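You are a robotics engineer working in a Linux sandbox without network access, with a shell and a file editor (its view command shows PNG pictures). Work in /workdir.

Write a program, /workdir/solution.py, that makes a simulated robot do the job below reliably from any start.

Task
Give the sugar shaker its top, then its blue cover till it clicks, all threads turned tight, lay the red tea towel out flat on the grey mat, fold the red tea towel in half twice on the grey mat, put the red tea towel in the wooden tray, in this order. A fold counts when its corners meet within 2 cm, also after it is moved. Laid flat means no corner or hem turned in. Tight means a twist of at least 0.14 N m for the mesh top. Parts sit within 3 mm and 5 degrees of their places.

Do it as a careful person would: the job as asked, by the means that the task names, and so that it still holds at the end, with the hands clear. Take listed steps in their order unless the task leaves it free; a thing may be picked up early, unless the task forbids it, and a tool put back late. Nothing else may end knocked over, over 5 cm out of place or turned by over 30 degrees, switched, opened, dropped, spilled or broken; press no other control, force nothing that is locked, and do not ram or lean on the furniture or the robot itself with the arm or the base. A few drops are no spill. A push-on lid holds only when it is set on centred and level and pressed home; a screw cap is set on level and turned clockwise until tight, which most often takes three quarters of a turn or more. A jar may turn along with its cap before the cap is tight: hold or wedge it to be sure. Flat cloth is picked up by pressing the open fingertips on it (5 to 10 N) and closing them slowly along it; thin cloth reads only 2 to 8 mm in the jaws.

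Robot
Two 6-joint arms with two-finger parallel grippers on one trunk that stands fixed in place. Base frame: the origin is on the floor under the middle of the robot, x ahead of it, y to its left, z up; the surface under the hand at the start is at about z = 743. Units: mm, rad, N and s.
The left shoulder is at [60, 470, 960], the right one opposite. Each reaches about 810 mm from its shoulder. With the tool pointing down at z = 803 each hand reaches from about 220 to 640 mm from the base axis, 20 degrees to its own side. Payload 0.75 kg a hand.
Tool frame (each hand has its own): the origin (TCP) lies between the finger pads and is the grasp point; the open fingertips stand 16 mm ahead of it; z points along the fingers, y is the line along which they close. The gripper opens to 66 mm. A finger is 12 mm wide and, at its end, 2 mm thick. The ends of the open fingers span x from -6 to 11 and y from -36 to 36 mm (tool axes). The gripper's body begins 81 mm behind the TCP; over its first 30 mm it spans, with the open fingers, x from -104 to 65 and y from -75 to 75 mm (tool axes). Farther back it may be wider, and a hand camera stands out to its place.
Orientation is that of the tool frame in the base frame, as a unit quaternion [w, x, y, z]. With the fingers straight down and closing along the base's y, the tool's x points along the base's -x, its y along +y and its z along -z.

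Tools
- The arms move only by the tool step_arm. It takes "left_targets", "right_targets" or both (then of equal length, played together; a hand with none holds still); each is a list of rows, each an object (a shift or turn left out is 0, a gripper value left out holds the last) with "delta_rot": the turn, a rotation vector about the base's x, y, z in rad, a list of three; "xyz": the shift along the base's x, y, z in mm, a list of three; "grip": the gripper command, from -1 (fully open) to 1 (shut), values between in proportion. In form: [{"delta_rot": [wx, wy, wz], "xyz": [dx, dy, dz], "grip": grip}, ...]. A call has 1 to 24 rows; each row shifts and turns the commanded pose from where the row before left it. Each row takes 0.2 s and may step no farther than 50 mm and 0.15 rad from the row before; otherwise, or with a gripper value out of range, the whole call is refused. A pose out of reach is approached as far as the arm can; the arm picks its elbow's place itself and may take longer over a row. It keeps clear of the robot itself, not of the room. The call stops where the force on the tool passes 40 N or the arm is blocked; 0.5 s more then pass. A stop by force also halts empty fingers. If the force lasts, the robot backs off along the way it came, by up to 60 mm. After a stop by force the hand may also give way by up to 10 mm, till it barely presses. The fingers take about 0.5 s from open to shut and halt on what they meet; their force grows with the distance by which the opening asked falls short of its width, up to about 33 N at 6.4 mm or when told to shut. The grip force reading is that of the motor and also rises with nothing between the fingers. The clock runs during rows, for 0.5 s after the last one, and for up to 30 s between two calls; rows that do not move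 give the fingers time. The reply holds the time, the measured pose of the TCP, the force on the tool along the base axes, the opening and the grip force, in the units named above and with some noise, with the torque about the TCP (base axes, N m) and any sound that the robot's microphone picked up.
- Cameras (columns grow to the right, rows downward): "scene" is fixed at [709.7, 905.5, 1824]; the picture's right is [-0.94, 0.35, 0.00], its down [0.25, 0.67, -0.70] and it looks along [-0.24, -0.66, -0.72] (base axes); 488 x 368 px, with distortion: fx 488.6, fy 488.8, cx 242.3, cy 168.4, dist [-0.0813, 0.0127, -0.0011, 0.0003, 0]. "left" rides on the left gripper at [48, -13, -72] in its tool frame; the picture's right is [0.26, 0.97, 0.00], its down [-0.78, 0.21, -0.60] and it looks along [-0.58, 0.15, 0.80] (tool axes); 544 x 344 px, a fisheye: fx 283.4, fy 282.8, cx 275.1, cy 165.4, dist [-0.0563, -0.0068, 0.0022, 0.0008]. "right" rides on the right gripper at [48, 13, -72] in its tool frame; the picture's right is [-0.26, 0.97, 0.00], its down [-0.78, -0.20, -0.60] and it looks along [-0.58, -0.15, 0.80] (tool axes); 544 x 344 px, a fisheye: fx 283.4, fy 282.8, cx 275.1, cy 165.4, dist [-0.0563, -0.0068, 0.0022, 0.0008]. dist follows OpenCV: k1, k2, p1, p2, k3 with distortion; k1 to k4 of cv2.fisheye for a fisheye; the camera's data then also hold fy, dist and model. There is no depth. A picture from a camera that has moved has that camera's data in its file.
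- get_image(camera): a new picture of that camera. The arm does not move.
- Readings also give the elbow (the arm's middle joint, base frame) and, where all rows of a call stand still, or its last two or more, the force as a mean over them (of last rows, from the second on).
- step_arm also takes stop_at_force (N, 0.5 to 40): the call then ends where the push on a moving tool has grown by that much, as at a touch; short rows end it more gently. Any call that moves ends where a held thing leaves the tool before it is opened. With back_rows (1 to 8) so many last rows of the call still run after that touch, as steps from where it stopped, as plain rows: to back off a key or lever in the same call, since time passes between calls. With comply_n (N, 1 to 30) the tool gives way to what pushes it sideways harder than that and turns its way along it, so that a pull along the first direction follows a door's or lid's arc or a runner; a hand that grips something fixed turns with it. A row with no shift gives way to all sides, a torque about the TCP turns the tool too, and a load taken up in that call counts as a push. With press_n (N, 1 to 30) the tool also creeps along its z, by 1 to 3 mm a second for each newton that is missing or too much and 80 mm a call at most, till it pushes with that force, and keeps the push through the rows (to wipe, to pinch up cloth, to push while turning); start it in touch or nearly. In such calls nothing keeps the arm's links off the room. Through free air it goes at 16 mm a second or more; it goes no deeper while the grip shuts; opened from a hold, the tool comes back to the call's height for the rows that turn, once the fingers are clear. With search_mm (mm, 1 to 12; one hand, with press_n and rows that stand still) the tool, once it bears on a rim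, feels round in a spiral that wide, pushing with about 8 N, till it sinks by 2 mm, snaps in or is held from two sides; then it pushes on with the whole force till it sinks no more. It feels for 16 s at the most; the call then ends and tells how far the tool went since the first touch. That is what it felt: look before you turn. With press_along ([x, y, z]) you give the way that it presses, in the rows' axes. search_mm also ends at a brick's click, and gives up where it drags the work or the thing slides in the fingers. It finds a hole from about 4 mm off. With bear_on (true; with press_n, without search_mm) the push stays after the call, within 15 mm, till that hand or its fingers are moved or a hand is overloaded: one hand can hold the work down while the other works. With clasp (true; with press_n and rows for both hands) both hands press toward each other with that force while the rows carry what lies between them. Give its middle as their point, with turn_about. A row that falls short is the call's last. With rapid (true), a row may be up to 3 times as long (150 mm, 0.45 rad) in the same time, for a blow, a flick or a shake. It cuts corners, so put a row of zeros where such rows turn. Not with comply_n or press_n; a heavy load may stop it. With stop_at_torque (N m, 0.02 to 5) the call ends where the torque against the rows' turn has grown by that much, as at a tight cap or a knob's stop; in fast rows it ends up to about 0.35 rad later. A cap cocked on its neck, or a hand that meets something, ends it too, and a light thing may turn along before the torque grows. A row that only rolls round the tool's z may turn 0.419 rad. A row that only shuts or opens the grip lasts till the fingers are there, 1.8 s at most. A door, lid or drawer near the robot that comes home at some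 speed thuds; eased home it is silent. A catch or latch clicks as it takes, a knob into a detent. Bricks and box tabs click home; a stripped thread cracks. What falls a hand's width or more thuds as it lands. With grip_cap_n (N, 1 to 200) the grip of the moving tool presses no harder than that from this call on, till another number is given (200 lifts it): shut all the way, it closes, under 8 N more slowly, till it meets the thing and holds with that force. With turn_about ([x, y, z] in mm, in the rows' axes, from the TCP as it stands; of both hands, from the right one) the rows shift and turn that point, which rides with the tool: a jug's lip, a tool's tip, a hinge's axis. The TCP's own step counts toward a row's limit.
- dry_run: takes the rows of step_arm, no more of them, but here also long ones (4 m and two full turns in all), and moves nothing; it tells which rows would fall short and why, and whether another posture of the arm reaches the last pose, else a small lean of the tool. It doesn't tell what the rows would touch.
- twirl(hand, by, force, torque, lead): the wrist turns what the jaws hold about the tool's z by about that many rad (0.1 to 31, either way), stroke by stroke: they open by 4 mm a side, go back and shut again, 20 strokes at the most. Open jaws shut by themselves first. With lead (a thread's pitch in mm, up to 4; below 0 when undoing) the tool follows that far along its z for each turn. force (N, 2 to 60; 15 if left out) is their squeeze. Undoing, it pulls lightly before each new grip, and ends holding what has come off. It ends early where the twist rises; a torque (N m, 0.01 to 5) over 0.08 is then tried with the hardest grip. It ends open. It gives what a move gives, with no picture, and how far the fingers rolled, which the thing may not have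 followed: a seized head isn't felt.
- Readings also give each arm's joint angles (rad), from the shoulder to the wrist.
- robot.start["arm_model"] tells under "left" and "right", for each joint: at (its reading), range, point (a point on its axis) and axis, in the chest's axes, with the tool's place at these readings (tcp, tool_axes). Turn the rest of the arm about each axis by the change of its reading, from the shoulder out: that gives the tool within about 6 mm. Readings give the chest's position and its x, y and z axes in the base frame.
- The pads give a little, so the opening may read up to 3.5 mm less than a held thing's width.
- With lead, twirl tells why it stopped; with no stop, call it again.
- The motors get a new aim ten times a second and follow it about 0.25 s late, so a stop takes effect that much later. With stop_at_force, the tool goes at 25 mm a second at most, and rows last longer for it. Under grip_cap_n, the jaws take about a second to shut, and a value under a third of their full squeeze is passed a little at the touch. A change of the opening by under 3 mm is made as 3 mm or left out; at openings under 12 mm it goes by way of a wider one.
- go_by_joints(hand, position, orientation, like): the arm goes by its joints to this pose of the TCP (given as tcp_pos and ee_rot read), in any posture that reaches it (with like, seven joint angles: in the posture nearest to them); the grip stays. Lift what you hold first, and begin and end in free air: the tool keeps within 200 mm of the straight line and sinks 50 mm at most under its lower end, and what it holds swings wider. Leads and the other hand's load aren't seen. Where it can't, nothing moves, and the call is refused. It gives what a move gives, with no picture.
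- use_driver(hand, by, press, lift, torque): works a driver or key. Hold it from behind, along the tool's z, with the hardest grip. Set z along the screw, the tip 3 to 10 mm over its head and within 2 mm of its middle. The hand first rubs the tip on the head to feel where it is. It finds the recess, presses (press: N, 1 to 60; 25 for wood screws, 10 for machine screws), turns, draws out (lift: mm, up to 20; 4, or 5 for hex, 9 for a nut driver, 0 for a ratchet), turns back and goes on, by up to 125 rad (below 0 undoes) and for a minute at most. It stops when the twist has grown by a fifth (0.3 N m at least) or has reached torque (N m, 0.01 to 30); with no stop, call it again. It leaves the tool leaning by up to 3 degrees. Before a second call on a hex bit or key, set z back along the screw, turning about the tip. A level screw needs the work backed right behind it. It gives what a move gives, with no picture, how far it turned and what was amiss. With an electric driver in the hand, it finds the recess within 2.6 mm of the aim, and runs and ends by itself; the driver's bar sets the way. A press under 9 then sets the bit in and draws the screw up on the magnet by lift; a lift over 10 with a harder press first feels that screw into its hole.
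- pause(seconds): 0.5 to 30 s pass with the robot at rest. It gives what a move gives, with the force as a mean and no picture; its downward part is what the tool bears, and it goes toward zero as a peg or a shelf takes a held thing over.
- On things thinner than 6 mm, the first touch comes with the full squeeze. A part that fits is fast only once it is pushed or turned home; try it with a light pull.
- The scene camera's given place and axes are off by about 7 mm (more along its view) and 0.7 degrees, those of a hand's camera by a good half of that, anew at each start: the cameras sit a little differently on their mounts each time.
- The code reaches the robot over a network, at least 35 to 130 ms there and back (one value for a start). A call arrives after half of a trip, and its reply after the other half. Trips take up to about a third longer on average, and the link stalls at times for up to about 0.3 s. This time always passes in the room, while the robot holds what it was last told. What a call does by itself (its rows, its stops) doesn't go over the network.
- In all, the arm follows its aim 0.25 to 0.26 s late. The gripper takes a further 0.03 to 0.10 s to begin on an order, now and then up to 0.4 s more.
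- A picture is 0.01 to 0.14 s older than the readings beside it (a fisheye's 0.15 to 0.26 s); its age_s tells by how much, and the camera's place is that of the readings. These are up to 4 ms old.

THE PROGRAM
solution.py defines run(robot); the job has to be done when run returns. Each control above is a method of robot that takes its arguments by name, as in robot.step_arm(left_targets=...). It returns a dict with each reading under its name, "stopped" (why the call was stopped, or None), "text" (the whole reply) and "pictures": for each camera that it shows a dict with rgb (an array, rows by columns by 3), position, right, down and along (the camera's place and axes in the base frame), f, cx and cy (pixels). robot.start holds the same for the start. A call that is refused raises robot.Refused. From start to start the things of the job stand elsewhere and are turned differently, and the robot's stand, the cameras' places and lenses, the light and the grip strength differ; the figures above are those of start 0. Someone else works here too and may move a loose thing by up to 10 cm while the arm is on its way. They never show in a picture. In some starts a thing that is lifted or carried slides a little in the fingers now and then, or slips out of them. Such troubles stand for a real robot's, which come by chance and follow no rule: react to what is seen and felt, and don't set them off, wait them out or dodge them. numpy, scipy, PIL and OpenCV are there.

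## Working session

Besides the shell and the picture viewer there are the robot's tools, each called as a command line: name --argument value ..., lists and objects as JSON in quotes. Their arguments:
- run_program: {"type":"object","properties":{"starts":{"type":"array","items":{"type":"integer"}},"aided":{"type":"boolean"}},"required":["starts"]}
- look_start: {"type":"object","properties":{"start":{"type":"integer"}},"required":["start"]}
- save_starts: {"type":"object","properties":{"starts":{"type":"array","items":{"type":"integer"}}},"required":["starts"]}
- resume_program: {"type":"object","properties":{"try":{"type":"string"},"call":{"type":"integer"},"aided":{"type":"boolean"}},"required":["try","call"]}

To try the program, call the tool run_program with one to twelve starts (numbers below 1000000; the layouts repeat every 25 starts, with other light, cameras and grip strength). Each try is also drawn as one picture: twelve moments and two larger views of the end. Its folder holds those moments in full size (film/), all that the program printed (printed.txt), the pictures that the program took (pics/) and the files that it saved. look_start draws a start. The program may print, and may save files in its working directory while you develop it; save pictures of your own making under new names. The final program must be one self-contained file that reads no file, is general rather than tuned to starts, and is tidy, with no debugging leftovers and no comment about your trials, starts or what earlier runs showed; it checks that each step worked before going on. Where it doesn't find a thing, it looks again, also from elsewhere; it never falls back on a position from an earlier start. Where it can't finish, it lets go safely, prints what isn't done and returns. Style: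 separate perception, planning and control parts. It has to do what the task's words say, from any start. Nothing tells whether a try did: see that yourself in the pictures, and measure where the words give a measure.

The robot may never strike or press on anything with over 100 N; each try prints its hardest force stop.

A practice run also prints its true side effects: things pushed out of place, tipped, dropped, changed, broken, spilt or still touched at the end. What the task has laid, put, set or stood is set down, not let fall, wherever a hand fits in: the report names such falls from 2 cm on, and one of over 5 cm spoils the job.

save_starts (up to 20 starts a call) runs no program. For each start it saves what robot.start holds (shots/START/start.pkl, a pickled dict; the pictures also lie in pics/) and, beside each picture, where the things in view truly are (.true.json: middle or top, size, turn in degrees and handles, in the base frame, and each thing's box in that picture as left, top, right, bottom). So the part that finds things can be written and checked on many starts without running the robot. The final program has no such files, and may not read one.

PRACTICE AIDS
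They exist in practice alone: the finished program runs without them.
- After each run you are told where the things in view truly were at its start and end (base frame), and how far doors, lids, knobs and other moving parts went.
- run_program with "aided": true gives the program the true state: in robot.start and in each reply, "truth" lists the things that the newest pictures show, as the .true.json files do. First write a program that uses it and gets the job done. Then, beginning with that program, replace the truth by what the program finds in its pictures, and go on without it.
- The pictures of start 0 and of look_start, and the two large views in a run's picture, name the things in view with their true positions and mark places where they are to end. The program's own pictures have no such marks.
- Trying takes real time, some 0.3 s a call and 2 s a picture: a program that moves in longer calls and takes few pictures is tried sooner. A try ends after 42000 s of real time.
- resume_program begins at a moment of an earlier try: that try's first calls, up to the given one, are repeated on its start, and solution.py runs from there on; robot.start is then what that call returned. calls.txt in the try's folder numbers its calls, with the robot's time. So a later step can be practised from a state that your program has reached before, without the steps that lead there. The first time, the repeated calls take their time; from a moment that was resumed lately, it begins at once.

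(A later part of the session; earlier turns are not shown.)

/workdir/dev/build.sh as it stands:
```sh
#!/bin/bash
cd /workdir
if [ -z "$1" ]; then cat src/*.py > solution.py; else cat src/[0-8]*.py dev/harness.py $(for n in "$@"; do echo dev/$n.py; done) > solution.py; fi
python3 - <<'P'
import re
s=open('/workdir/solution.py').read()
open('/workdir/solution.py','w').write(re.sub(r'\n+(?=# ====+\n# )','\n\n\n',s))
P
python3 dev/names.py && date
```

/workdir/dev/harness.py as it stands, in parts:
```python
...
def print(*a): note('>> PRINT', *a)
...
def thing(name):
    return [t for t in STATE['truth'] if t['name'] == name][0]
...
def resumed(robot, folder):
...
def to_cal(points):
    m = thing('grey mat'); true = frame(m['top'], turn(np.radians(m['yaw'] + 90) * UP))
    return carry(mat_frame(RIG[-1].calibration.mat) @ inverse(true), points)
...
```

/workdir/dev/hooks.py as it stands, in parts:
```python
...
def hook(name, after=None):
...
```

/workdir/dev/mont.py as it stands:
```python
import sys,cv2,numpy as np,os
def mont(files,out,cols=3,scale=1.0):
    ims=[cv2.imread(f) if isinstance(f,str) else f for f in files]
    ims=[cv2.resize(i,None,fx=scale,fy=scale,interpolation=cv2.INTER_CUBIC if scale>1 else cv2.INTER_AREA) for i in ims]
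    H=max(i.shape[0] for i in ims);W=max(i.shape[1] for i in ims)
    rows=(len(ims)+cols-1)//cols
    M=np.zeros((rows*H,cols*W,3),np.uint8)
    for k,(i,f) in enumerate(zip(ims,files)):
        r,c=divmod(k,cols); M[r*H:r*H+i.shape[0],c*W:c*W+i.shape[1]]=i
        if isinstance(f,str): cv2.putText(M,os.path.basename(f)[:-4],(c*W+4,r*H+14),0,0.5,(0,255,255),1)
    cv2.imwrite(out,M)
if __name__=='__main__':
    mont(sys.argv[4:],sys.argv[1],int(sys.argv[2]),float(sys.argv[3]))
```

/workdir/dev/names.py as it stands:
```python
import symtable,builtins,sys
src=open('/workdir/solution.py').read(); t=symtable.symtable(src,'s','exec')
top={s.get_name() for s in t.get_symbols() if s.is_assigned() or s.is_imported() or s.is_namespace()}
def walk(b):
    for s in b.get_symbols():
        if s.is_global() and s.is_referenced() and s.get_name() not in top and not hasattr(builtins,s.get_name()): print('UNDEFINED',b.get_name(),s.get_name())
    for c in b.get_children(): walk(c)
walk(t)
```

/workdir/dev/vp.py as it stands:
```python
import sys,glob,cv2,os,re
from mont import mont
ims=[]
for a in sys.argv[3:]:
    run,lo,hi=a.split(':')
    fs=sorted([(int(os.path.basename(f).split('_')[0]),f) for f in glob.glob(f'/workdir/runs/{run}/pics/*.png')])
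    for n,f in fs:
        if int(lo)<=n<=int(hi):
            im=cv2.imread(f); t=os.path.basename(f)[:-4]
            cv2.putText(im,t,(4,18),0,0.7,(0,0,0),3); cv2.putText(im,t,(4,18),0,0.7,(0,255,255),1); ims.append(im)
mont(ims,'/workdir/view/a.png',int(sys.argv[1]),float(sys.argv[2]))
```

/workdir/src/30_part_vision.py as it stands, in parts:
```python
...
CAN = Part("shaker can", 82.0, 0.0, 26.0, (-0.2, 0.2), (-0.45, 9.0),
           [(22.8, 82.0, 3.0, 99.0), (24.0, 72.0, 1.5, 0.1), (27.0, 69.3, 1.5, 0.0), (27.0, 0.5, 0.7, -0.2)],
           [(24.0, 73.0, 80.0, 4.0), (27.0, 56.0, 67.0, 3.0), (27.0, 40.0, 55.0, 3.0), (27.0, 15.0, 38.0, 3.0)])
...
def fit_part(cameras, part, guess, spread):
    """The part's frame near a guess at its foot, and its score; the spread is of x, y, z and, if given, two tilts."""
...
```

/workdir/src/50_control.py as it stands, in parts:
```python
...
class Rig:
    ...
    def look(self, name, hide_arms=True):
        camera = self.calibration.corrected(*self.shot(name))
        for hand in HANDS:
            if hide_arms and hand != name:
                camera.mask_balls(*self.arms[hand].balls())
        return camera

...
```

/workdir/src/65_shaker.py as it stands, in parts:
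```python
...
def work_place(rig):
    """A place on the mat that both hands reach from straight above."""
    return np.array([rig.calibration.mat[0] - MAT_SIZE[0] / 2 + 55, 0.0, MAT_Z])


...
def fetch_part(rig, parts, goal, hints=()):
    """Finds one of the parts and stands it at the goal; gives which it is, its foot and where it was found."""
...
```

```bash
cd /workdir; grep -n "" runs/132_start1014/log.txt | sed -n '/seat_in_hand/,$p' | tail -75 | cut -c1-260 | grep -v "fit_part" | sed 's/| towel.*//'; cat > solution.py <<'E'
def run(robot):
    s = robot.start
    print(s['text'])
    r = robot.get_image(camera='scene')
    print([t for t in r['truth'] if t['name'] in ('blue cover', 'mesh top', 'shaker can')])
E
```

```text
191:[160 226s]    . step_arm  [4] 1.7s l p[375.1, 147.3, 763.1] F[-3.1, 4.7, 4.7] M[-0.12, 0.24, -0.07] w54.7 g33.0 
192:[161 227s]    . step_arm  [1] 0.8s l p[375.0, 147.6, 762.3] F[-2.2, 3.9, 2.9] M[-0.06, 0.08, -0.01] w65.7 g0.0 
193:[162 228s]    . step_arm  [4] 0.9s l p[352.4, 150.5, 784.9] F[3.3, -5.0, -6.0] M[-0.14, 0.13, -0.15] w65.7 g0.0 
194:[162 228s] >> < move_part 
195:[163 230s]    . step_arm  [9] 1.6s l p[369.2, 138.7, 841.9] F[-5.0, 5.0, 1.0] M[-0.06, -0.14, -0.01] w65.7 g0.1 
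196:[164 232s]    . step_arm  [6] 1.3s l p[369.6, 140.2, 785.5] F[1.5, -2.1, 2.5] M[0.17, 0.14, -0.02] w65.7 g0.1 
197:[165 232s] look 32 left grip_part can [324, 1, 784] y-8 t0 | top [324, 1, 825] y156 t0 | cover [367, 133, 749] y-77 t0 
201:[166 234s]    . step_arm  [3] 0.9s l p[367.5, 138.9, 778.5] F[0.2, 0.3, 2.7] M[0.12, 0.21, 0.02] w65.7 g0.0 
202:[167 235s]    . step_arm  [3] 0.8s l p[367.4, 137.4, 778.4] F[4.6, -4.9, -3.1] M[0.18, 0.12, -0.07] w65.7 g0.0 
203:[168 236s]    . step_arm  [4] 1.1s l p[367.5, 137.0, 762.7] F[-0.9, 0.4, 2.3] M[0.11, 0.1, -0.03] w65.7 g0.1 
204:[169 236s] look 33 left close_on_part can [324, 1, 784] y-8 t0 | top [324, 1, 825] y156 t0 | cover [367, 133, 749] y-77 t0 
206:[170 238s]    . step_arm  [2] 1.2s l p[367.4, 136.7, 762.6] F[-0.5, 1.0, 5.4] M[0.25, 0.16, 0.03] w54.5 g32.8 
207:[171 239s]    . step_arm  [5] 1.8s l p[372.7, 136.0, 885.6] F[0.0, -0.1, -3.7] M[-0.14, -0.1, 0.04] w54.5 g33.1 
208:[172 241s]    . step_arm  [7] 2.3s l p[386.8, 28.9, 892.0] F[-8.0, 10.2, -2.2] M[-0.19, -0.1, 0.01] w54.5 g33.1 
209:[173 241s] look 34 left set_on can [324, 1, 784] y-8 t0 | top [324, 1, 825] y156 t0 | cover [387, 24, 879] y-90 t0 
210:[174 244s]    . step_arm  [8] 2.4s l p[269.7, -35.7, 893.1] F[-4.6, 12.7, -2.0] M[-0.23, -0.15, 0.0] w54.5 g33.3 
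211:[175 244s] look 35 left set_on can [324, 1, 784] y-8 t0 | top [324, 1, 825] y156 t0 | cover [269, -41, 880] y-90 t0 
213:[176 246s]    . step_arm  [6] 2.3s l p[325.3, 7.5, 881.3] F[5.9, -11.7, -0.1] M[0.2, 0.05, -0.02] w54.5 g33.2 
214:[177 246s] look 36 left seat_in_hand can [324, 1, 784] y-8 t0 | top [324, 1, 825] y156 t0 | cover [325, 3, 868] y-90 t0 
216:[178 248s]    . step_arm  [4] 1.6s l p[322.2, 8.0, 864.2] F[2.1, -2.2, 2.5] M[0.17, 0.13, -0.05] w54.5 g33.2 
217:[179 249s]    . step_arm  [3] 1.4s l p[324.0, 4.6, 866.7] F[-4.7, 9.3, -0.9] M[-0.19, -0.08, -0.03] w54.5 g33.2 
218:[180 250s]    . step_arm  [3] 1.3s l p[322.5, 6.9, 863.1] F[6.8, -11.2, -1.1] M[0.13, 0.15, 0.02] w54.5 g33.0 
219:[181 251s]    . step_arm  [3] 1.2s l p[322.9, 5.3, 865.4] F[-2.0, 3.1, -3.7] M[-0.15, -0.15, 0.02] w54.5 g32.7 
220:[182 252s]    . step_arm  [2] 1.3s l p[324.8, 5.3, 855.3] F[-1.7, 1.4, 3.0] M[0.05, 0.02, 0.02] w54.5 g33.5 
221:[183 254s]    . step_arm {'press_n': 8.0} [4] 1.9s l p[325.5, 5.4, 847.6] F[1.7, -1.3, 15.6] M[0.32, 0.12, -0.03] w54.5 g33.1 heard: snap 
222:[184 254s]    . step_arm  [1] 1.0s l p[325.4, 5.5, 847.7] F[-0.3, 1.4, 9.0] M[-0.16, -0.16, -0.04] w54.5 g33.3 
223:[185 256s]    . step_arm  [1] 0.8s l p[325.2, 5.4, 847.7] F[-1.0, 1.3, 1.0] M[-0.13, -0.12, -0.04] w65.9 g0.1 
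224:[186 257s]    . step_arm  [4] 0.8s l p[324.2, 6.4, 879.8] F[-0.5, 0.8, -4.5] M[-0.16, -0.12, 0.06] w65.9 g0.1 
225:[186 257s] >> < click_on_cover 
226:[187 258s]    . step_arm  [1] 0.5s l p[324.2, 6.1, 887.9] F[-0.5, 0.3, -4.1] M[-0.17, -0.12, -0.02] w65.9 g0.1 
227:[188 260s]    . step_arm  [7] 1.1s l p[310.6, 53.6, 939.6] F[5.3, -9.2, 0.6] M[-0.2, -0.08, 0.02] w65.9 g0.1 
228:[189 260s] look 37 left find_part can [325, 0, 784] y-8 t0 | top [325, 0, 825] y156 t0 | cover [325, 0, 834] y-90 t0 
229:[190 262s]    . step_arm  [7] 1.3s l p[286.0, 42.8, 939.2] F[5.2, -10.1, 0.3] M[0.22, 0.04, -0.02] w65.9 g0.0 
230:[191 262s] look 38 left find_part can [325, 0, 784] y-8 t0 | top [325, 0, 825] y156 t0 | cover [325, 0, 834] y-90 t0 
240:[192 268s]    . step_arm  [12] 3.6s l p[336.4, 599.1, 1022.7] F[-4.4, -2.2, -3.9] M[0.1, -0.15, -0.01] w65.9 g0.1 
241:[193 271s]    . step_arm  [15] 2.5s r p[323.2, 8.1, 926.1] F[-4.4, -9.3, -1.3] M[0.06, -0.03, -0.01] w65.9 g0.0 
242:[194 273s]    . step_arm  [6] 1.1s r p[318.9, 7.9, 871.6] F[1.2, 1.4, 3.2] M[-0.17, 0.0, 0.06] w65.9 g0.1 
243:[195 273s] look 39 right grip_part can [325, 0, 784] y-8 t0 | top [325, 0, 825] y156 t0 | cover [325, 0, 834] y-90 t0 
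245:[196 274s]    . step_arm  [3] 0.8s r p[319.7, 8.8, 866.7] F[0.3, 0.8, 3.2] M[-0.12, 0.13, -0.01] w65.9 g0.1 
246:[197 276s]    . step_arm  [5] 1.1s r p[319.0, 7.6, 836.7] F[0.7, 1.9, 2.0] M[-0.13, 0.12, 0.04] w65.9 g0.0 
247:[198 276s] look 40 right close_on_part can [325, 0, 784] y-8 t0 | top [325, 0, 825] y156 t0 | cover [325, 0, 834] y-90 t0 
249:[199 277s]    . step_arm  [3] 0.8s r p[320.2, 7.5, 834.9] F[-5.4, -10.1, 0.3] M[0.21, -0.04, -0.02] w65.9 g0.0 
250:[200 279s]    . step_arm  [3] 0.8s r p[321.5, 11.3, 836.6] F[4.6, 8.2, -2.5] M[-0.17, 0.08, 0.02] w65.9 g0.1 
251:[201 280s]    . step_arm  [3] 0.8s r p[318.1, 7.4, 833.8] F[4.8, 10.4, -2.3] M[0.03, -0.07, -0.03] w65.9 g0.0 
252:[202 281s]    . step_arm  [3] 0.8s r p[320.8, 9.4, 836.7] F[0.4, -0.2, -2.7] M[-0.11, 0.12, -0.03] w65.9 g0.1 
253:[203 282s]    . step_arm  [2] 1.3s r p[321.6, 9.8, 838.3] F[-2.1, -4.4, -0.4] M[0.18, 0.0, 0.0] w54.9 g33.1 
254:[204 283s]    . step_arm  [2] 1.4s r p[320.0, 6.5, 867.1] F[-0.5, -0.8, -6.8] M[0.15, -0.04, 0.01] w54.9 g32.7 
255:[205 288s]    . step_arm  [21] 6.8s r p[637.9, -391.0, 872.9] F[-16.4, -1.5, -3.0] M[0.04, -0.19, 0.0] w54.9 g33.3 
256:[206 288s] look 41 right seat_in_hand can [637, -392, 821] y-62 t0 | top [637, -392, 863] y102 t0 | cover [637, -392, 872] y-144 t0 
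258:[207 290s]    . step_arm  [3] 2.0s r p[636.8, -394.9, 841.3] F[5.0, 1.9, 0.5] M[0.0, 0.16, 0.0] w54.9 g32.9 
259:[208 291s]    . step_arm  [3] 1.8s r p[636.9, -395.4, 834.8] F[3.9, -0.3, 0.3] M[-0.01, 0.18, -0.04] w54.9 g33.5 
260:[209 292s]    . step_arm  [1] 1.1s r p[636.0, -396.5, 833.6] F[-4.7, -1.0, 1.6] M[0.03, 0.07, -0.04] w65.9 g0.1 
261:[210 294s]    . step_arm  [5] 1.2s r p[640.3, -396.0, 875.9] F[-2.9, 0.6, -4.5] M[0.08, -0.17, 0.05] w65.9 g0.1 
262:[210 294s] >> < move_part 
263:[210 294s] >> < assemble_shaker 
264:[211 294s]    . step_arm  [2] 0.8s r p[640.2, -396.5, 922.9] F[-15.6, -2.2, -2.9] M[0.06, -0.13, 0.02] w65.9 g0.1 
265:[212 297s]    . step_arm  [9] 1.6s r p[352.3, -599.6, 1027.0] F[5.7, -2.3, 2.2] M[-0.01, -0.17, -0.03] w65.9 g0.2 
```

resume_program --try "131_start1014" --call 172 --aided true

```text
start 1014: the program ran to its end; ended at 237 s after 1 calls; force stops 0; side effects: shaker cover is still touched; picture: runs/133_start1014/film.png
truly, at the start (base frame, mm): shaker can middle [638.0, -397.0, 781.0], turned -61.0 degrees; mesh top middle [623.0, -489.0, 750.0], turned -87.0 degrees; blue cover middle [679.0, 137.0, 746.0], turned -98.0 degrees; red tea towel middle [428.0, 341.0, 762.0], its own corners [[390.0, 316.0, 742.0], [424.0, 228.0, 741.0], [496.0, 242.0, 770.0], [512.0, 443.0, 741.0]], 26% lying open; grey mat top [443.0, -60.0, 743.0], turned -90.0 degrees; linen tray top [405.0, -459.0, 745.0], turned -96.0 degrees; tea towel middle [68.0, 948.0, 913.0], its own corners [[-46.0, 781.0, 911.0], [-41.0, 783.0, 913.0], [-42.0, 790.0, 914.0], [-42.0, 794.0, 916.0]], 26% lying open; wooden tray middle [405.0, -459.0, 752.0], turned -96.0 degrees
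truly, at the end (base frame, mm): shaker can middle [326.0, 1.0, 784.0], turned -19.0 degrees; mesh top middle [326.0, 0.0, 826.0], turned 150.0 degrees; blue cover middle [325.0, 0.0, 835.0], turned -93.0 degrees; red tea towel middle [428.0, 341.0, 762.0], its own corners [[390.0, 316.0, 742.0], [424.0, 228.0, 741.0], [496.0, 242.0, 770.0], [512.0, 443.0, 741.0]], 26% lying open; grey mat top [443.0, -60.0, 743.0], turned -90.0 degrees; linen tray top [405.0, -459.0, 745.0], turned -96.0 degrees; wooden tray middle [405.0, -459.0, 752.0], turned -96.0 degrees
time_s: 237.3
left_tcp_pos: [325.6, 5.9, 848.8]
left_ee_rot: [-0.019, 0.503, 0.864, -0.022]
left_wrist_force: [-1.5, 3.9, 8.2]
left_mean force: [0.91, -0.63, 6.4]
left_moment: [-0.04, 0.19, -0.01]
left_grip_width: 54.3
left_grasp_force: 32.7
left_joint angles: [1.03, 0.761, 0.0, 1.107, 0.059, 1.286, -0.045]
left_elbow: [189.1, 256.0, 1135.9]
right_tcp_pos: [344.4, -599.3, 1028.5]
right_ee_rot: [0.019, 0.145, 0.989, 0.013]
right_wrist_force: [-4.9, 2.9, -3.5]
right_mean force: [-4.77, 2.76, -3.13]
right_moment: [-0.11, -0.13, 0.0]
right_grip_width: 65.9
right_grasp_force: 0.1
right_joint angles: [-0.45, -0.166, 0.0, 1.862, 0.037, 1.417, -0.164]
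right_elbow: [68.2, -474.0, 1265.8]
left joints allow a turn about the tool's z of: [2.967, -2.967]
chest position: [0.0, 0.0, 960.2]
chest axes: [[1.0, 0.0, 0.0001], [0.0, 1.0, 0.0], [-0.0001, 0.0, 1.0]]
heard: snap
[{'name': 'shaker can', 'centre': [326.0, 1.0, 784.0], 'size': [54.0, 54.0, 82.0], 'yaw': -19.0, 'tilt': 1, 'foot_top_z': [743.0, 826.0]}, {'name': 'mesh top', 'centre': [326.0, 0.0, 826.0], 'size': [56.0, 56.0, 21.0], 'yaw': 150.0, 'tilt': 1, 'foot_top_z': [815.0, 837.0]}, {'name': 'blue cover', 'centre': [325.0, 0.0, 835.0], 'size': [56.0, 56.0, 13.0], 'yaw': -93.0, 'tilt': 1, 'foot_top_z': [828.0, 842.0]}]
```

```bash
cd /workdir; cat > solution.py <<'E'
def run(robot):
    def show(r):
        print([l for l in r['text'].split('\n') if l.startswith(('right_tcp', 'right_wrist', 'right_gr', 'heard', 'right_mom'))], r['stopped'])
        r = robot.get_image(camera='scene')
        print([(t['centre'], t['tilt']) for t in r['truth'] if t['name'] in ('blue cover', 'mesh top', 'shaker can')])
    show(robot.start)
    for k in range(3):
        show(robot.step_arm(right_targets=[{'xyz': [0, 0, 15]}]))
E
```

```text
(no output)
```

resume_program --try "131_start1014" --call 194 --aided true

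```text
start 1014: the program ran to its end; ended at 271 s after 7 calls; force stops 0; side effects: shaker top is still touched; shaker cover is still touched; picture: runs/134_start1014/film.png
truly, at the start (base frame, mm): shaker can middle [638.0, -397.0, 781.0], turned -61.0 degrees; mesh top middle [623.0, -489.0, 750.0], turned -87.0 degrees; blue cover middle [679.0, 137.0, 746.0], turned -98.0 degrees; red tea towel middle [428.0, 341.0, 762.0], its own corners [[390.0, 316.0, 742.0], [424.0, 228.0, 741.0], [496.0, 242.0, 770.0], [512.0, 443.0, 741.0]], 26% lying open; grey mat top [443.0, -60.0, 743.0], turned -90.0 degrees; linen tray top [405.0, -459.0, 745.0], turned -96.0 degrees; tea towel middle [68.0, 948.0, 913.0], its own corners [[-46.0, 781.0, 911.0], [-41.0, 783.0, 913.0], [-42.0, 790.0, 914.0], [-42.0, 794.0, 916.0]], 26% lying open; wooden tray middle [405.0, -459.0, 752.0], turned -96.0 degrees
truly, at the end (base frame, mm): shaker can middle [329.0, 3.0, 860.0], turned -19.0 degrees; mesh top middle [329.0, 4.0, 902.0], turned 150.0 degrees; blue cover middle [329.0, 4.0, 911.0], turned -92.0 degrees; red tea towel middle [428.0, 341.0, 762.0], its own corners [[390.0, 316.0, 742.0], [424.0, 228.0, 741.0], [496.0, 242.0, 770.0], [512.0, 443.0, 741.0]], 26% lying open; grey mat top [443.0, -60.0, 743.0], turned -90.0 degrees; linen tray top [405.0, -459.0, 745.0], turned -96.0 degrees; tea towel middle [68.0, 948.0, 913.0], its own corners [[-46.0, 781.0, 911.0], [-41.0, 783.0, 913.0], [-42.0, 790.0, 914.0], [-42.0, 794.0, 916.0]], 26% lying open
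['right_tcp_pos: [323.8, 10.7, 865.4]', 'right_wrist_force: [-0.1, -0.1, -4.9]', 'right_moment: [0.11, -0.1, -0.02]', 'right_grip_width: 54.9', 'right_grasp_force: 33.1'] None
[([328.0, 1.0, 813.0], 1), ([328.0, 1.0, 855.0], 1), ([328.0, 2.0, 864.0], 1)]
['right_tcp_pos: [324.2, 11.9, 880.5]', 'right_wrist_force: [-1.0, -0.1, -6.0]', 'right_moment: [0.11, -0.1, -0.01]', 'right_grip_width: 54.9', 'right_grasp_force: 32.9'] None
[([329.0, 2.0, 828.0], 1), ([329.0, 3.0, 869.0], 1), ([328.0, 3.0, 879.0], 1)]
['right_tcp_pos: [324.3, 11.7, 895.9]', 'right_wrist_force: [-0.5, 0.0, -5.1]', 'right_moment: [0.11, -0.12, 0.0]', 'right_grip_width: 54.9', 'right_grasp_force: 33.1'] None
[([328.0, 2.0, 844.0], 1), ([329.0, 3.0, 885.0], 1), ([328.0, 3.0, 894.0], 1)]
['right_tcp_pos: [324.8, 12.4, 911.8]', 'right_wrist_force: [-0.4, -0.8, -5.4]', 'right_moment: [0.11, -0.13, 0.0]', 'right_grip_width: 54.9', 'right_grasp_force: 33.1'] None
[([329.0, 3.0, 860.0], 1), ([329.0, 3.0, 901.0], 1), ([329.0, 4.0, 911.0], 1)]
```

resume_program --try "131_start1014" --call 195 --aided true

```text
start 1014: the program ran to its end; ended at 276 s after 7 calls; force stops 0; side effects: shaker top is still touched; shaker cover is still touched; picture: runs/135_start1014/film.png
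truly, at the start (base frame, mm): shaker can middle [638.0, -397.0, 781.0], turned -61.0 degrees; mesh top middle [623.0, -489.0, 750.0], turned -87.0 degrees; blue cover middle [679.0, 137.0, 746.0], turned -98.0 degrees; red tea towel middle [428.0, 341.0, 762.0], its own corners [[390.0, 316.0, 742.0], [424.0, 228.0, 741.0], [496.0, 242.0, 770.0], [512.0, 443.0, 741.0]], 26% lying open; grey mat top [443.0, -60.0, 743.0], turned -90.0 degrees; linen tray top [405.0, -459.0, 745.0], turned -96.0 degrees; tea towel middle [68.0, 948.0, 913.0], its own corners [[-46.0, 781.0, 911.0], [-41.0, 783.0, 913.0], [-42.0, 790.0, 914.0], [-42.0, 794.0, 916.0]], 26% lying open; wooden tray middle [405.0, -459.0, 752.0], turned -96.0 degrees
truly, at the end (base frame, mm): shaker can middle [634.0, -394.0, 863.0], turned -73.0 degrees; mesh top middle [634.0, -394.0, 905.0], turned 96.0 degrees; blue cover middle [634.0, -394.0, 914.0], turned -147.0 degrees; red tea towel middle [428.0, 341.0, 762.0], its own corners [[390.0, 316.0, 742.0], [424.0, 228.0, 741.0], [496.0, 242.0, 770.0], [512.0, 443.0, 741.0]], 26% lying open; grey mat top [443.0, -60.0, 743.0], turned -90.0 degrees; linen tray top [405.0, -459.0, 745.0], turned -96.0 degrees; wooden tray middle [405.0, -459.0, 752.0], turned -96.0 degrees; tea towel middle [68.0, 948.0, 913.0], its own corners [[-46.0, 781.0, 911.0], [-41.0, 783.0, 913.0], [-42.0, 790.0, 914.0], [-42.0, 794.0, 916.0]], 26% lying open
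['right_tcp_pos: [636.8, -392.7, 869.9]', 'right_wrist_force: [-15.8, -1.8, -3.4]', 'right_moment: [0.05, -0.18, 0.03]', 'right_grip_width: 54.9', 'right_grasp_force: 33.3'] None
[([635.0, -394.0, 819.0], 0), ([635.0, -394.0, 860.0], 0), ([635.0, -394.0, 869.0], 1)]
['right_tcp_pos: [635.7, -392.8, 879.8]', 'right_wrist_force: [-13.8, -1.2, -3.8]', 'right_moment: [0.02, -0.15, 0.01]', 'right_grip_width: 54.9', 'right_grasp_force: 33.2'] None
[([634.0, -394.0, 829.0], 0), ([634.0, -394.0, 870.0], 0), ([634.0, -394.0, 879.0], 1)]
['right_tcp_pos: [636.2, -393.0, 897.0]', 'right_wrist_force: [-14.7, -1.0, -3.8]', 'right_moment: [0.06, -0.14, -0.03]', 'right_grip_width: 54.9', 'right_grasp_force: 33.0'] None
[([634.0, -394.0, 845.0], 0), ([634.0, -394.0, 887.0], 0), ([634.0, -394.0, 896.0], 1)]
['right_tcp_pos: [635.7, -393.1, 914.5]', 'right_wrist_force: [-16.3, -1.8, -4.1]', 'right_moment: [0.08, -0.15, 0.0]', 'right_grip_width: 54.9', 'right_grasp_force: 33.0'] None
[([634.0, -394.0, 863.0], 0), ([634.0, -394.0, 905.0], 0), ([634.0, -394.0, 914.0], 1)]
```

```bash
cd /workdir/dev; python3 vp.py 3 0.85 131_start1016:30:70; ls ../runs/131_start1016/pics | grep json | tail -3; cat ../runs/131_start1016/pics/034_right.json
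```

```text
092_right.json
096_right.json
099_right.json
{"position": [558.8, -295.4, 1007.0], "right": [-0.0139, 0.9997, -0.0209], "down": [0.7483, 0.0242, 0.6629], "along": [0.6633, -0.0065, -0.7484], "f": 283.4, "cx": 275.1, "cy": 165.4, "fy": 282.8, "dist": [-0.0563, -0.0068, 0.0022, 0.0008], "model": "fisheye", "age_s": 0.17}
```

View /workdir/view/a.png

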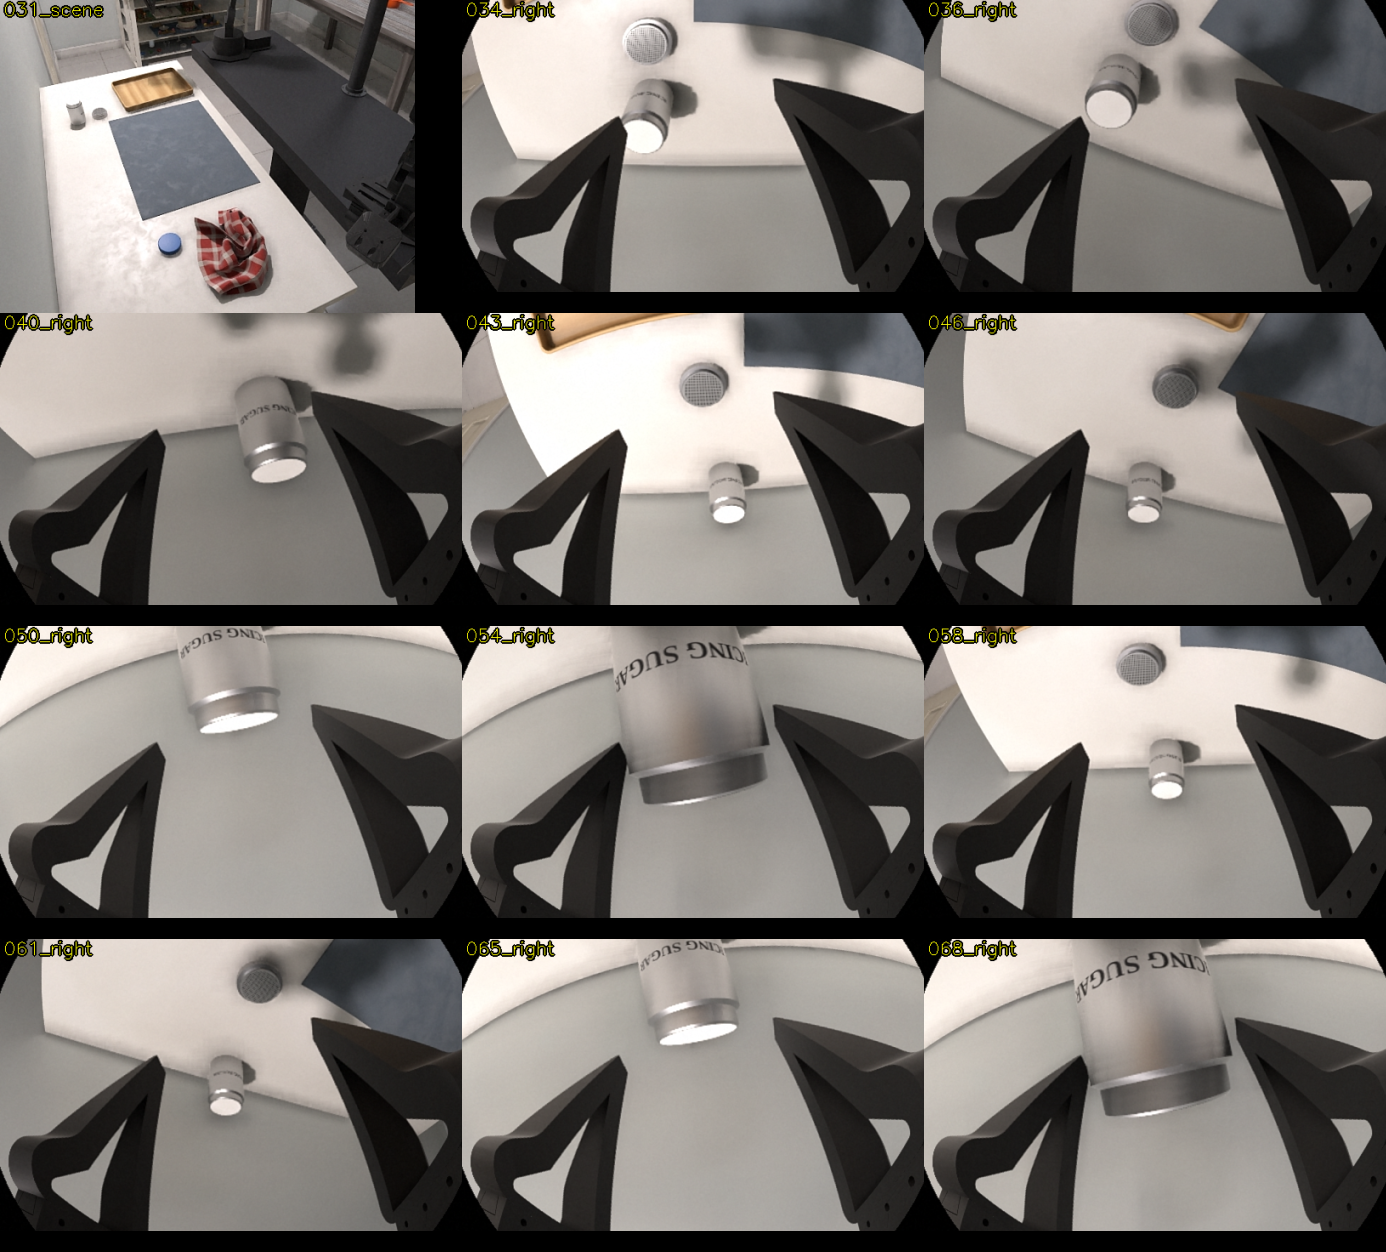

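```bash
cd /workdir; sed -n 28,48p runs/131_start1016/calls.txt | tr '\n' ';'; cat > dev/d2.py <<'E'
LIMIT = 900
hook('fit_part', lambda r, cams, part, guess, *a: f"{part.name} {part.level} score {r[1]:.2f} at {r[0][:3, 3]} guess {guess} true {to_cal(np.array(thing(part.name)['centre'], float))}")
def measure_part(cameras, part, foot, spread=(4, 4, 1.5)):
    return fit_part(cameras, part, foot, spread)[0]
def experiment(robot):
    rig = resumed(robot, '132_start1016'); rig.look('scene')
    fetch_part(rig, [CAN], work_place(rig), [np.array([800., -320, 740])])
E
dev/build.sh hooks hooks2 d2
```

```text
28 41.1 s step_arm;29 41.2 s get_image;30 43.2 s step_arm;31 43.3 s get_image;32 46.5 s step_arm;33 48.3 s step_arm;34 48.4 s get_image;35 49.7 s step_arm;36 51.5 s step_arm;37 51.6 s get_image;38 53.6 s step_arm;39 53.6 s get_image;40 57.5 s step_arm;41 59.3 s step_arm;42 59.4 s get_image;43 60.7 s step_arm;44 62.7 s step_arm;45 62.8 s get_image;46 64.0 s step_arm;47 65.0 s step_arm;48 67.4 s step_arm;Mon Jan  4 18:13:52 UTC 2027
```

resume_program --try "131_start1016" --call 38 --aided true

```text
start 1016: the program ran to its end; ended at 110 s after 44 calls; force stops 0; side effects: none; picture: runs/136_start1016/film.png
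truly, at the start (base frame, mm): shaker can middle [717.0, -352.0, 781.0], turned -85.0 degrees; mesh top middle [639.0, -351.0, 750.0], turned -95.0 degrees; blue cover middle [575.0, 277.0, 746.0], turned -89.0 degrees; red tea towel middle [428.0, 341.0, 762.0], its own corners [[390.0, 315.0, 742.0], [424.0, 227.0, 741.0], [496.0, 242.0, 770.0], [512.0, 443.0, 741.0]], 26% lying open; grey mat top [443.0, -60.0, 743.0], turned -90.0 degrees; linen tray top [414.0, -444.0, 745.0], turned -85.0 degrees; wooden tray middle [414.0, -444.0, 752.0], turned -85.0 degrees
truly, at the end (base frame, mm): shaker can middle [808.0, -317.0, 781.0], turned -89.0 degrees; mesh top middle [639.0, -351.0, 750.0], turned -95.0 degrees; blue cover middle [575.0, 277.0, 746.0], turned -89.0 degrees; red tea towel middle [428.0, 341.0, 762.0], its own corners [[390.0, 315.0, 742.0], [424.0, 227.0, 741.0], [496.0, 242.0, 770.0], [512.0, 443.0, 741.0]], 26% lying open; grey mat top [443.0, -60.0, 743.0], turned -90.0 degrees; linen tray top [414.0, -444.0, 745.0], turned -85.0 degrees; wooden tray middle [414.0, -444.0, 752.0], turned -85.0 degrees
EXC Failure(Failure('the shaker can is out of reach'))
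```

```bash
cd /workdir; cut -c1-220 runs/136_start1016/log.txt | sed 's/| top.*//' | grep -v "score 0.[0-2]" | head -50
```

```text
[1 55s]    . pause {'seconds': 0.5} [] 0.7s l p[335.9, 603.7, 1021.7] F[-1.2, -1.2, -4.1] M[0.02, -0.13, -0.02] w65.9 g0.0 r p[581.1, -401.9, 946.5] F[-7.0, -0.6, -0.9] M[-0.04, -0.1, -0.02] w65.9 g0.1 
[1 55s] cal [444.5 -61.8  -0. ] [ -9.8  -0.   -8.4  45.   -3.9 -17.5] [-11.3  -7.3   7.8  17.3  -3.8   2. ] [-1.5  2.   1.4] [-1.1 -1.6  0.5]
[2 55s] look 0 scene experiment can [801, -323, 781] y-85 t0 
[3 57s]    . step_arm  [7] 1.5s r p[621.5, -307.0, 947.2] F[-11.0, -3.7, -3.1] M[0.13, -0.19, 0.03] w65.9 g0.0 
[4 57s] look 1 right find_part can [801, -323, 781] y-85 t0 
[5 59s]    . step_arm  [7] 1.5s r p[640.3, -394.7, 952.5] F[-8.4, -0.3, -1.3] M[-0.03, -0.09, -0.04] w65.9 g0.1 
[6 59s] look 2 right find_part can [801, -323, 781] y-85 t0 
[6 59s] >> < fit_part shaker can 0.0 score 0.70 at [ 802.7 -325.8  741.5] guess [ 804. -325.  741.] true [ 801.5 -326.2  781. ]
[7 63s]    . step_arm  [8] 2.2s r p[704.0, -337.2, 875.0] F[0.8, 0.0, 2.6] M[-0.02, 0.17, -0.06] w65.9 g0.1 
[8 64s]    . step_arm  [6] 1.6s r p[750.9, -327.5, 844.3] F[-9.2, -2.1, 2.3] M[-0.03, -0.05, 0.04] w65.9 g0.1 
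[9 64s] look 3 right grip_part can [801, -323, 781] y-85 t0 
[9 64s] >> < fit_part shaker can 0.0 score 0.63 at [ 801.8 -326.1  742.3] guess [ 802.7 -325.8  740. ] true [ 801.5 -326.2  781. ]
[10 66s]    . step_arm  [3] 0.9s r p[754.4, -326.7, 840.2] F[-10.6, -2.7, 1.0] M[0.11, -0.19, 0.0] w65.9 g0.0 
[11 67s]    . step_arm  [3] 0.9s r p[755.2, -327.0, 841.8] F[-3.9, 0.1, -2.6] M[0.0, -0.2, 0.01] w65.9 g0.1 
[12 69s]    . step_arm  [7] 1.5s r p[795.2, -320.8, 809.4] F[-15.1, -2.6, 2.5] M[-0.02, -0.2, 0.01] w65.9 g0.0 
[13 69s] look 4 right close_on_part can [801, -323, 781] y-85 t0 
[13 69s] >> < fit_part shaker can 0.0 score 0.42 at [ 802.9 -327.1  742.3] guess [ 801.8 -326.1  740. ] true [ 801.5 -326.2  781. ]
[14 70s]    . step_arm  [3] 0.9s r p[797.4, -320.2, 811.2] F[-14.6, -3.0, 2.3] M[0.01, -0.21, 0.0] w65.9 g0.1 
[15 72s]    . step_arm  [2] 1.2s r p[797.9, -320.3, 811.1] F[-15.1, -2.3, 2.7] M[-0.06, -0.14, -0.04] w52.8 g25.1 
[16 72s]    . step_arm  [2] 1.1s r p[797.8, -321.8, 845.8] F[8.0, 1.6, -2.7] M[0.09, -0.12, 0.02] w53.6 g0.1 
[17 73s]    . step_arm  [23] 0.7s r p[797.8, -319.6, 856.8] F[-14.4, -2.3, 1.8] M[0.07, -0.18, -0.01] w0.0 g17.6 stopped in row 1 (right hand): the held thing left the tool; the commanded pose is now the measured one STO
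[17 73s] >> PRINT Setback: the shaker can slipped out of the fingers
[18 75s]    . step_arm  [1] 1.2s r p[797.5, -319.8, 855.9] F[2.1, 0.5, 0.0] M[-0.03, 0.05, -0.03] w65.7 g0.1 
[19 76s]    . step_arm  [3] 1.2s r p[753.0, -327.9, 890.4] F[12.0, 2.1, -3.0] M[-0.03, 0.22, -0.03] w65.7 g0.1 
[20 77s]    . step_arm  [1, 1] 0.6s l p[335.5, 604.0, 1021.8] F[2.7, 1.7, 1.5] M[-0.03, 0.04, -0.04] w65.9 g0.0 r p[753.0, -328.3, 899.5] F[4.9, 1.8, -2.7] M[-0.09, 0.16, -0.01] w65.7 g0.1 
[21 79s]    . step_arm  [9] 1.7s r p[579.4, -322.2, 961.2] F[4.1, 0.6, -2.2] M[0.03, -0.19, 0.03] w65.7 g0.0 
[22 79s] look 5 right find_part can [808, -317, 781] y-89 t0 
[23 81s]    . step_arm  [7] 1.5s r p[593.8, -408.4, 954.8] F[-9.6, -0.8, -2.5] M[-0.02, -0.19, -0.02] w65.7 g0.1 
[24 81s] look 6 right find_part can [808, -317, 781] y-89 t0 
[24 81s] >> < fit_part shaker can 0.0 score 0.67 at [ 810.2 -319.6  741.2] guess [ 811.6 -319.4  741. ] true [ 808.5 -320.3  781. ]
[24 81s] >> PRINT Setback: the shaker can is out of reach
[25 85s]    . step_arm  [8] 2.2s r p[546.5, -399.7, 939.9] F[-5.9, -0.8, -1.0] M[0.06, -0.15, 0.01] w65.7 g0.2 
[26 85s] look 7 right find_part can [808, -317, 781] y-89 t0 
[27 87s]    . step_arm  [7] 1.3s r p[546.5, -427.4, 934.5] F[1.5, 1.1, 1.9] M[0.03, 0.13, -0.05] w65.7 g0.1 
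[28 87s] look 8 right find_part can [808, -317, 781] y-89 t0 
[29 91s]    . step_arm  [7] 2.0s r p[631.9, -305.3, 953.9] F[-11.2, -4.5, -1.9] M[0.1, -0.12, 0.03] w65.7 g0.0 
[30 91s] look 9 right find_part can [808, -317, 781] y-89 t0 
[31 93s]    . step_arm  [7] 1.5s r p[651.5, -393.5, 953.5] F[-13.5, -1.8, -3.2] M[-0.02, -0.18, -0.02] w65.7 g0.1 
[32 93s] look 10 right find_part can [808, -317, 781] y-89 t0 
[32 93s] >> < fit_part shaker can 0.0 score 0.71 at [ 809.5 -319.8  741.7] guess [ 811.2 -318.6  741. ] true [ 808.5 -320.3  781. ]
[32 93s] >> PRINT Setback: the shaker can is out of reach
[33 96s]    . step_arm  [8] 2.3s r p[604.6, -386.5, 937.9] F[-1.8, 0.7, -0.1] M[-0.03, -0.19, 0.0] w65.7 g0.0 
[34 96s] look 11 right find_part can [808, -317, 781] y-89 t0 
[35 99s]    . step_arm  [7] 1.4s r p[603.6, -413.0, 933.6] F[-1.3, 0.3, -1.9] M[0.02, -0.16, -0.02] w65.7 g0.1 
[36 99s] look 12 right find_part can [808, -317, 781] y-89 t0 
[36 99s] >> < fit_part shaker can 0.0 score 0.70 at [ 811.5 -318.9  740.7] guess [ 811.4 -317.9  741. ] true [ 808.5 -320.3  781. ]
[36 99s] >> < fit_part shaker can 0.0 score 0.30 at [ 616.9 -359.9  738.7] guess [ 616.4 -359.9  741. ] true [ 808.5 -320.3  781. ]
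[36 99s] >> PRINT Setback: the shaker can is out of reach
[37 102s]    . step_arm  [7] 2.1s r p[556.7, -404.8, 935.7] F[10.4, 1.7, 1.0] M[-0.04, 0.03, 0.0] w65.7 g0.1 
[38 102s] look 13 right find_part can [808, -317, 781] y-89 t0 
```

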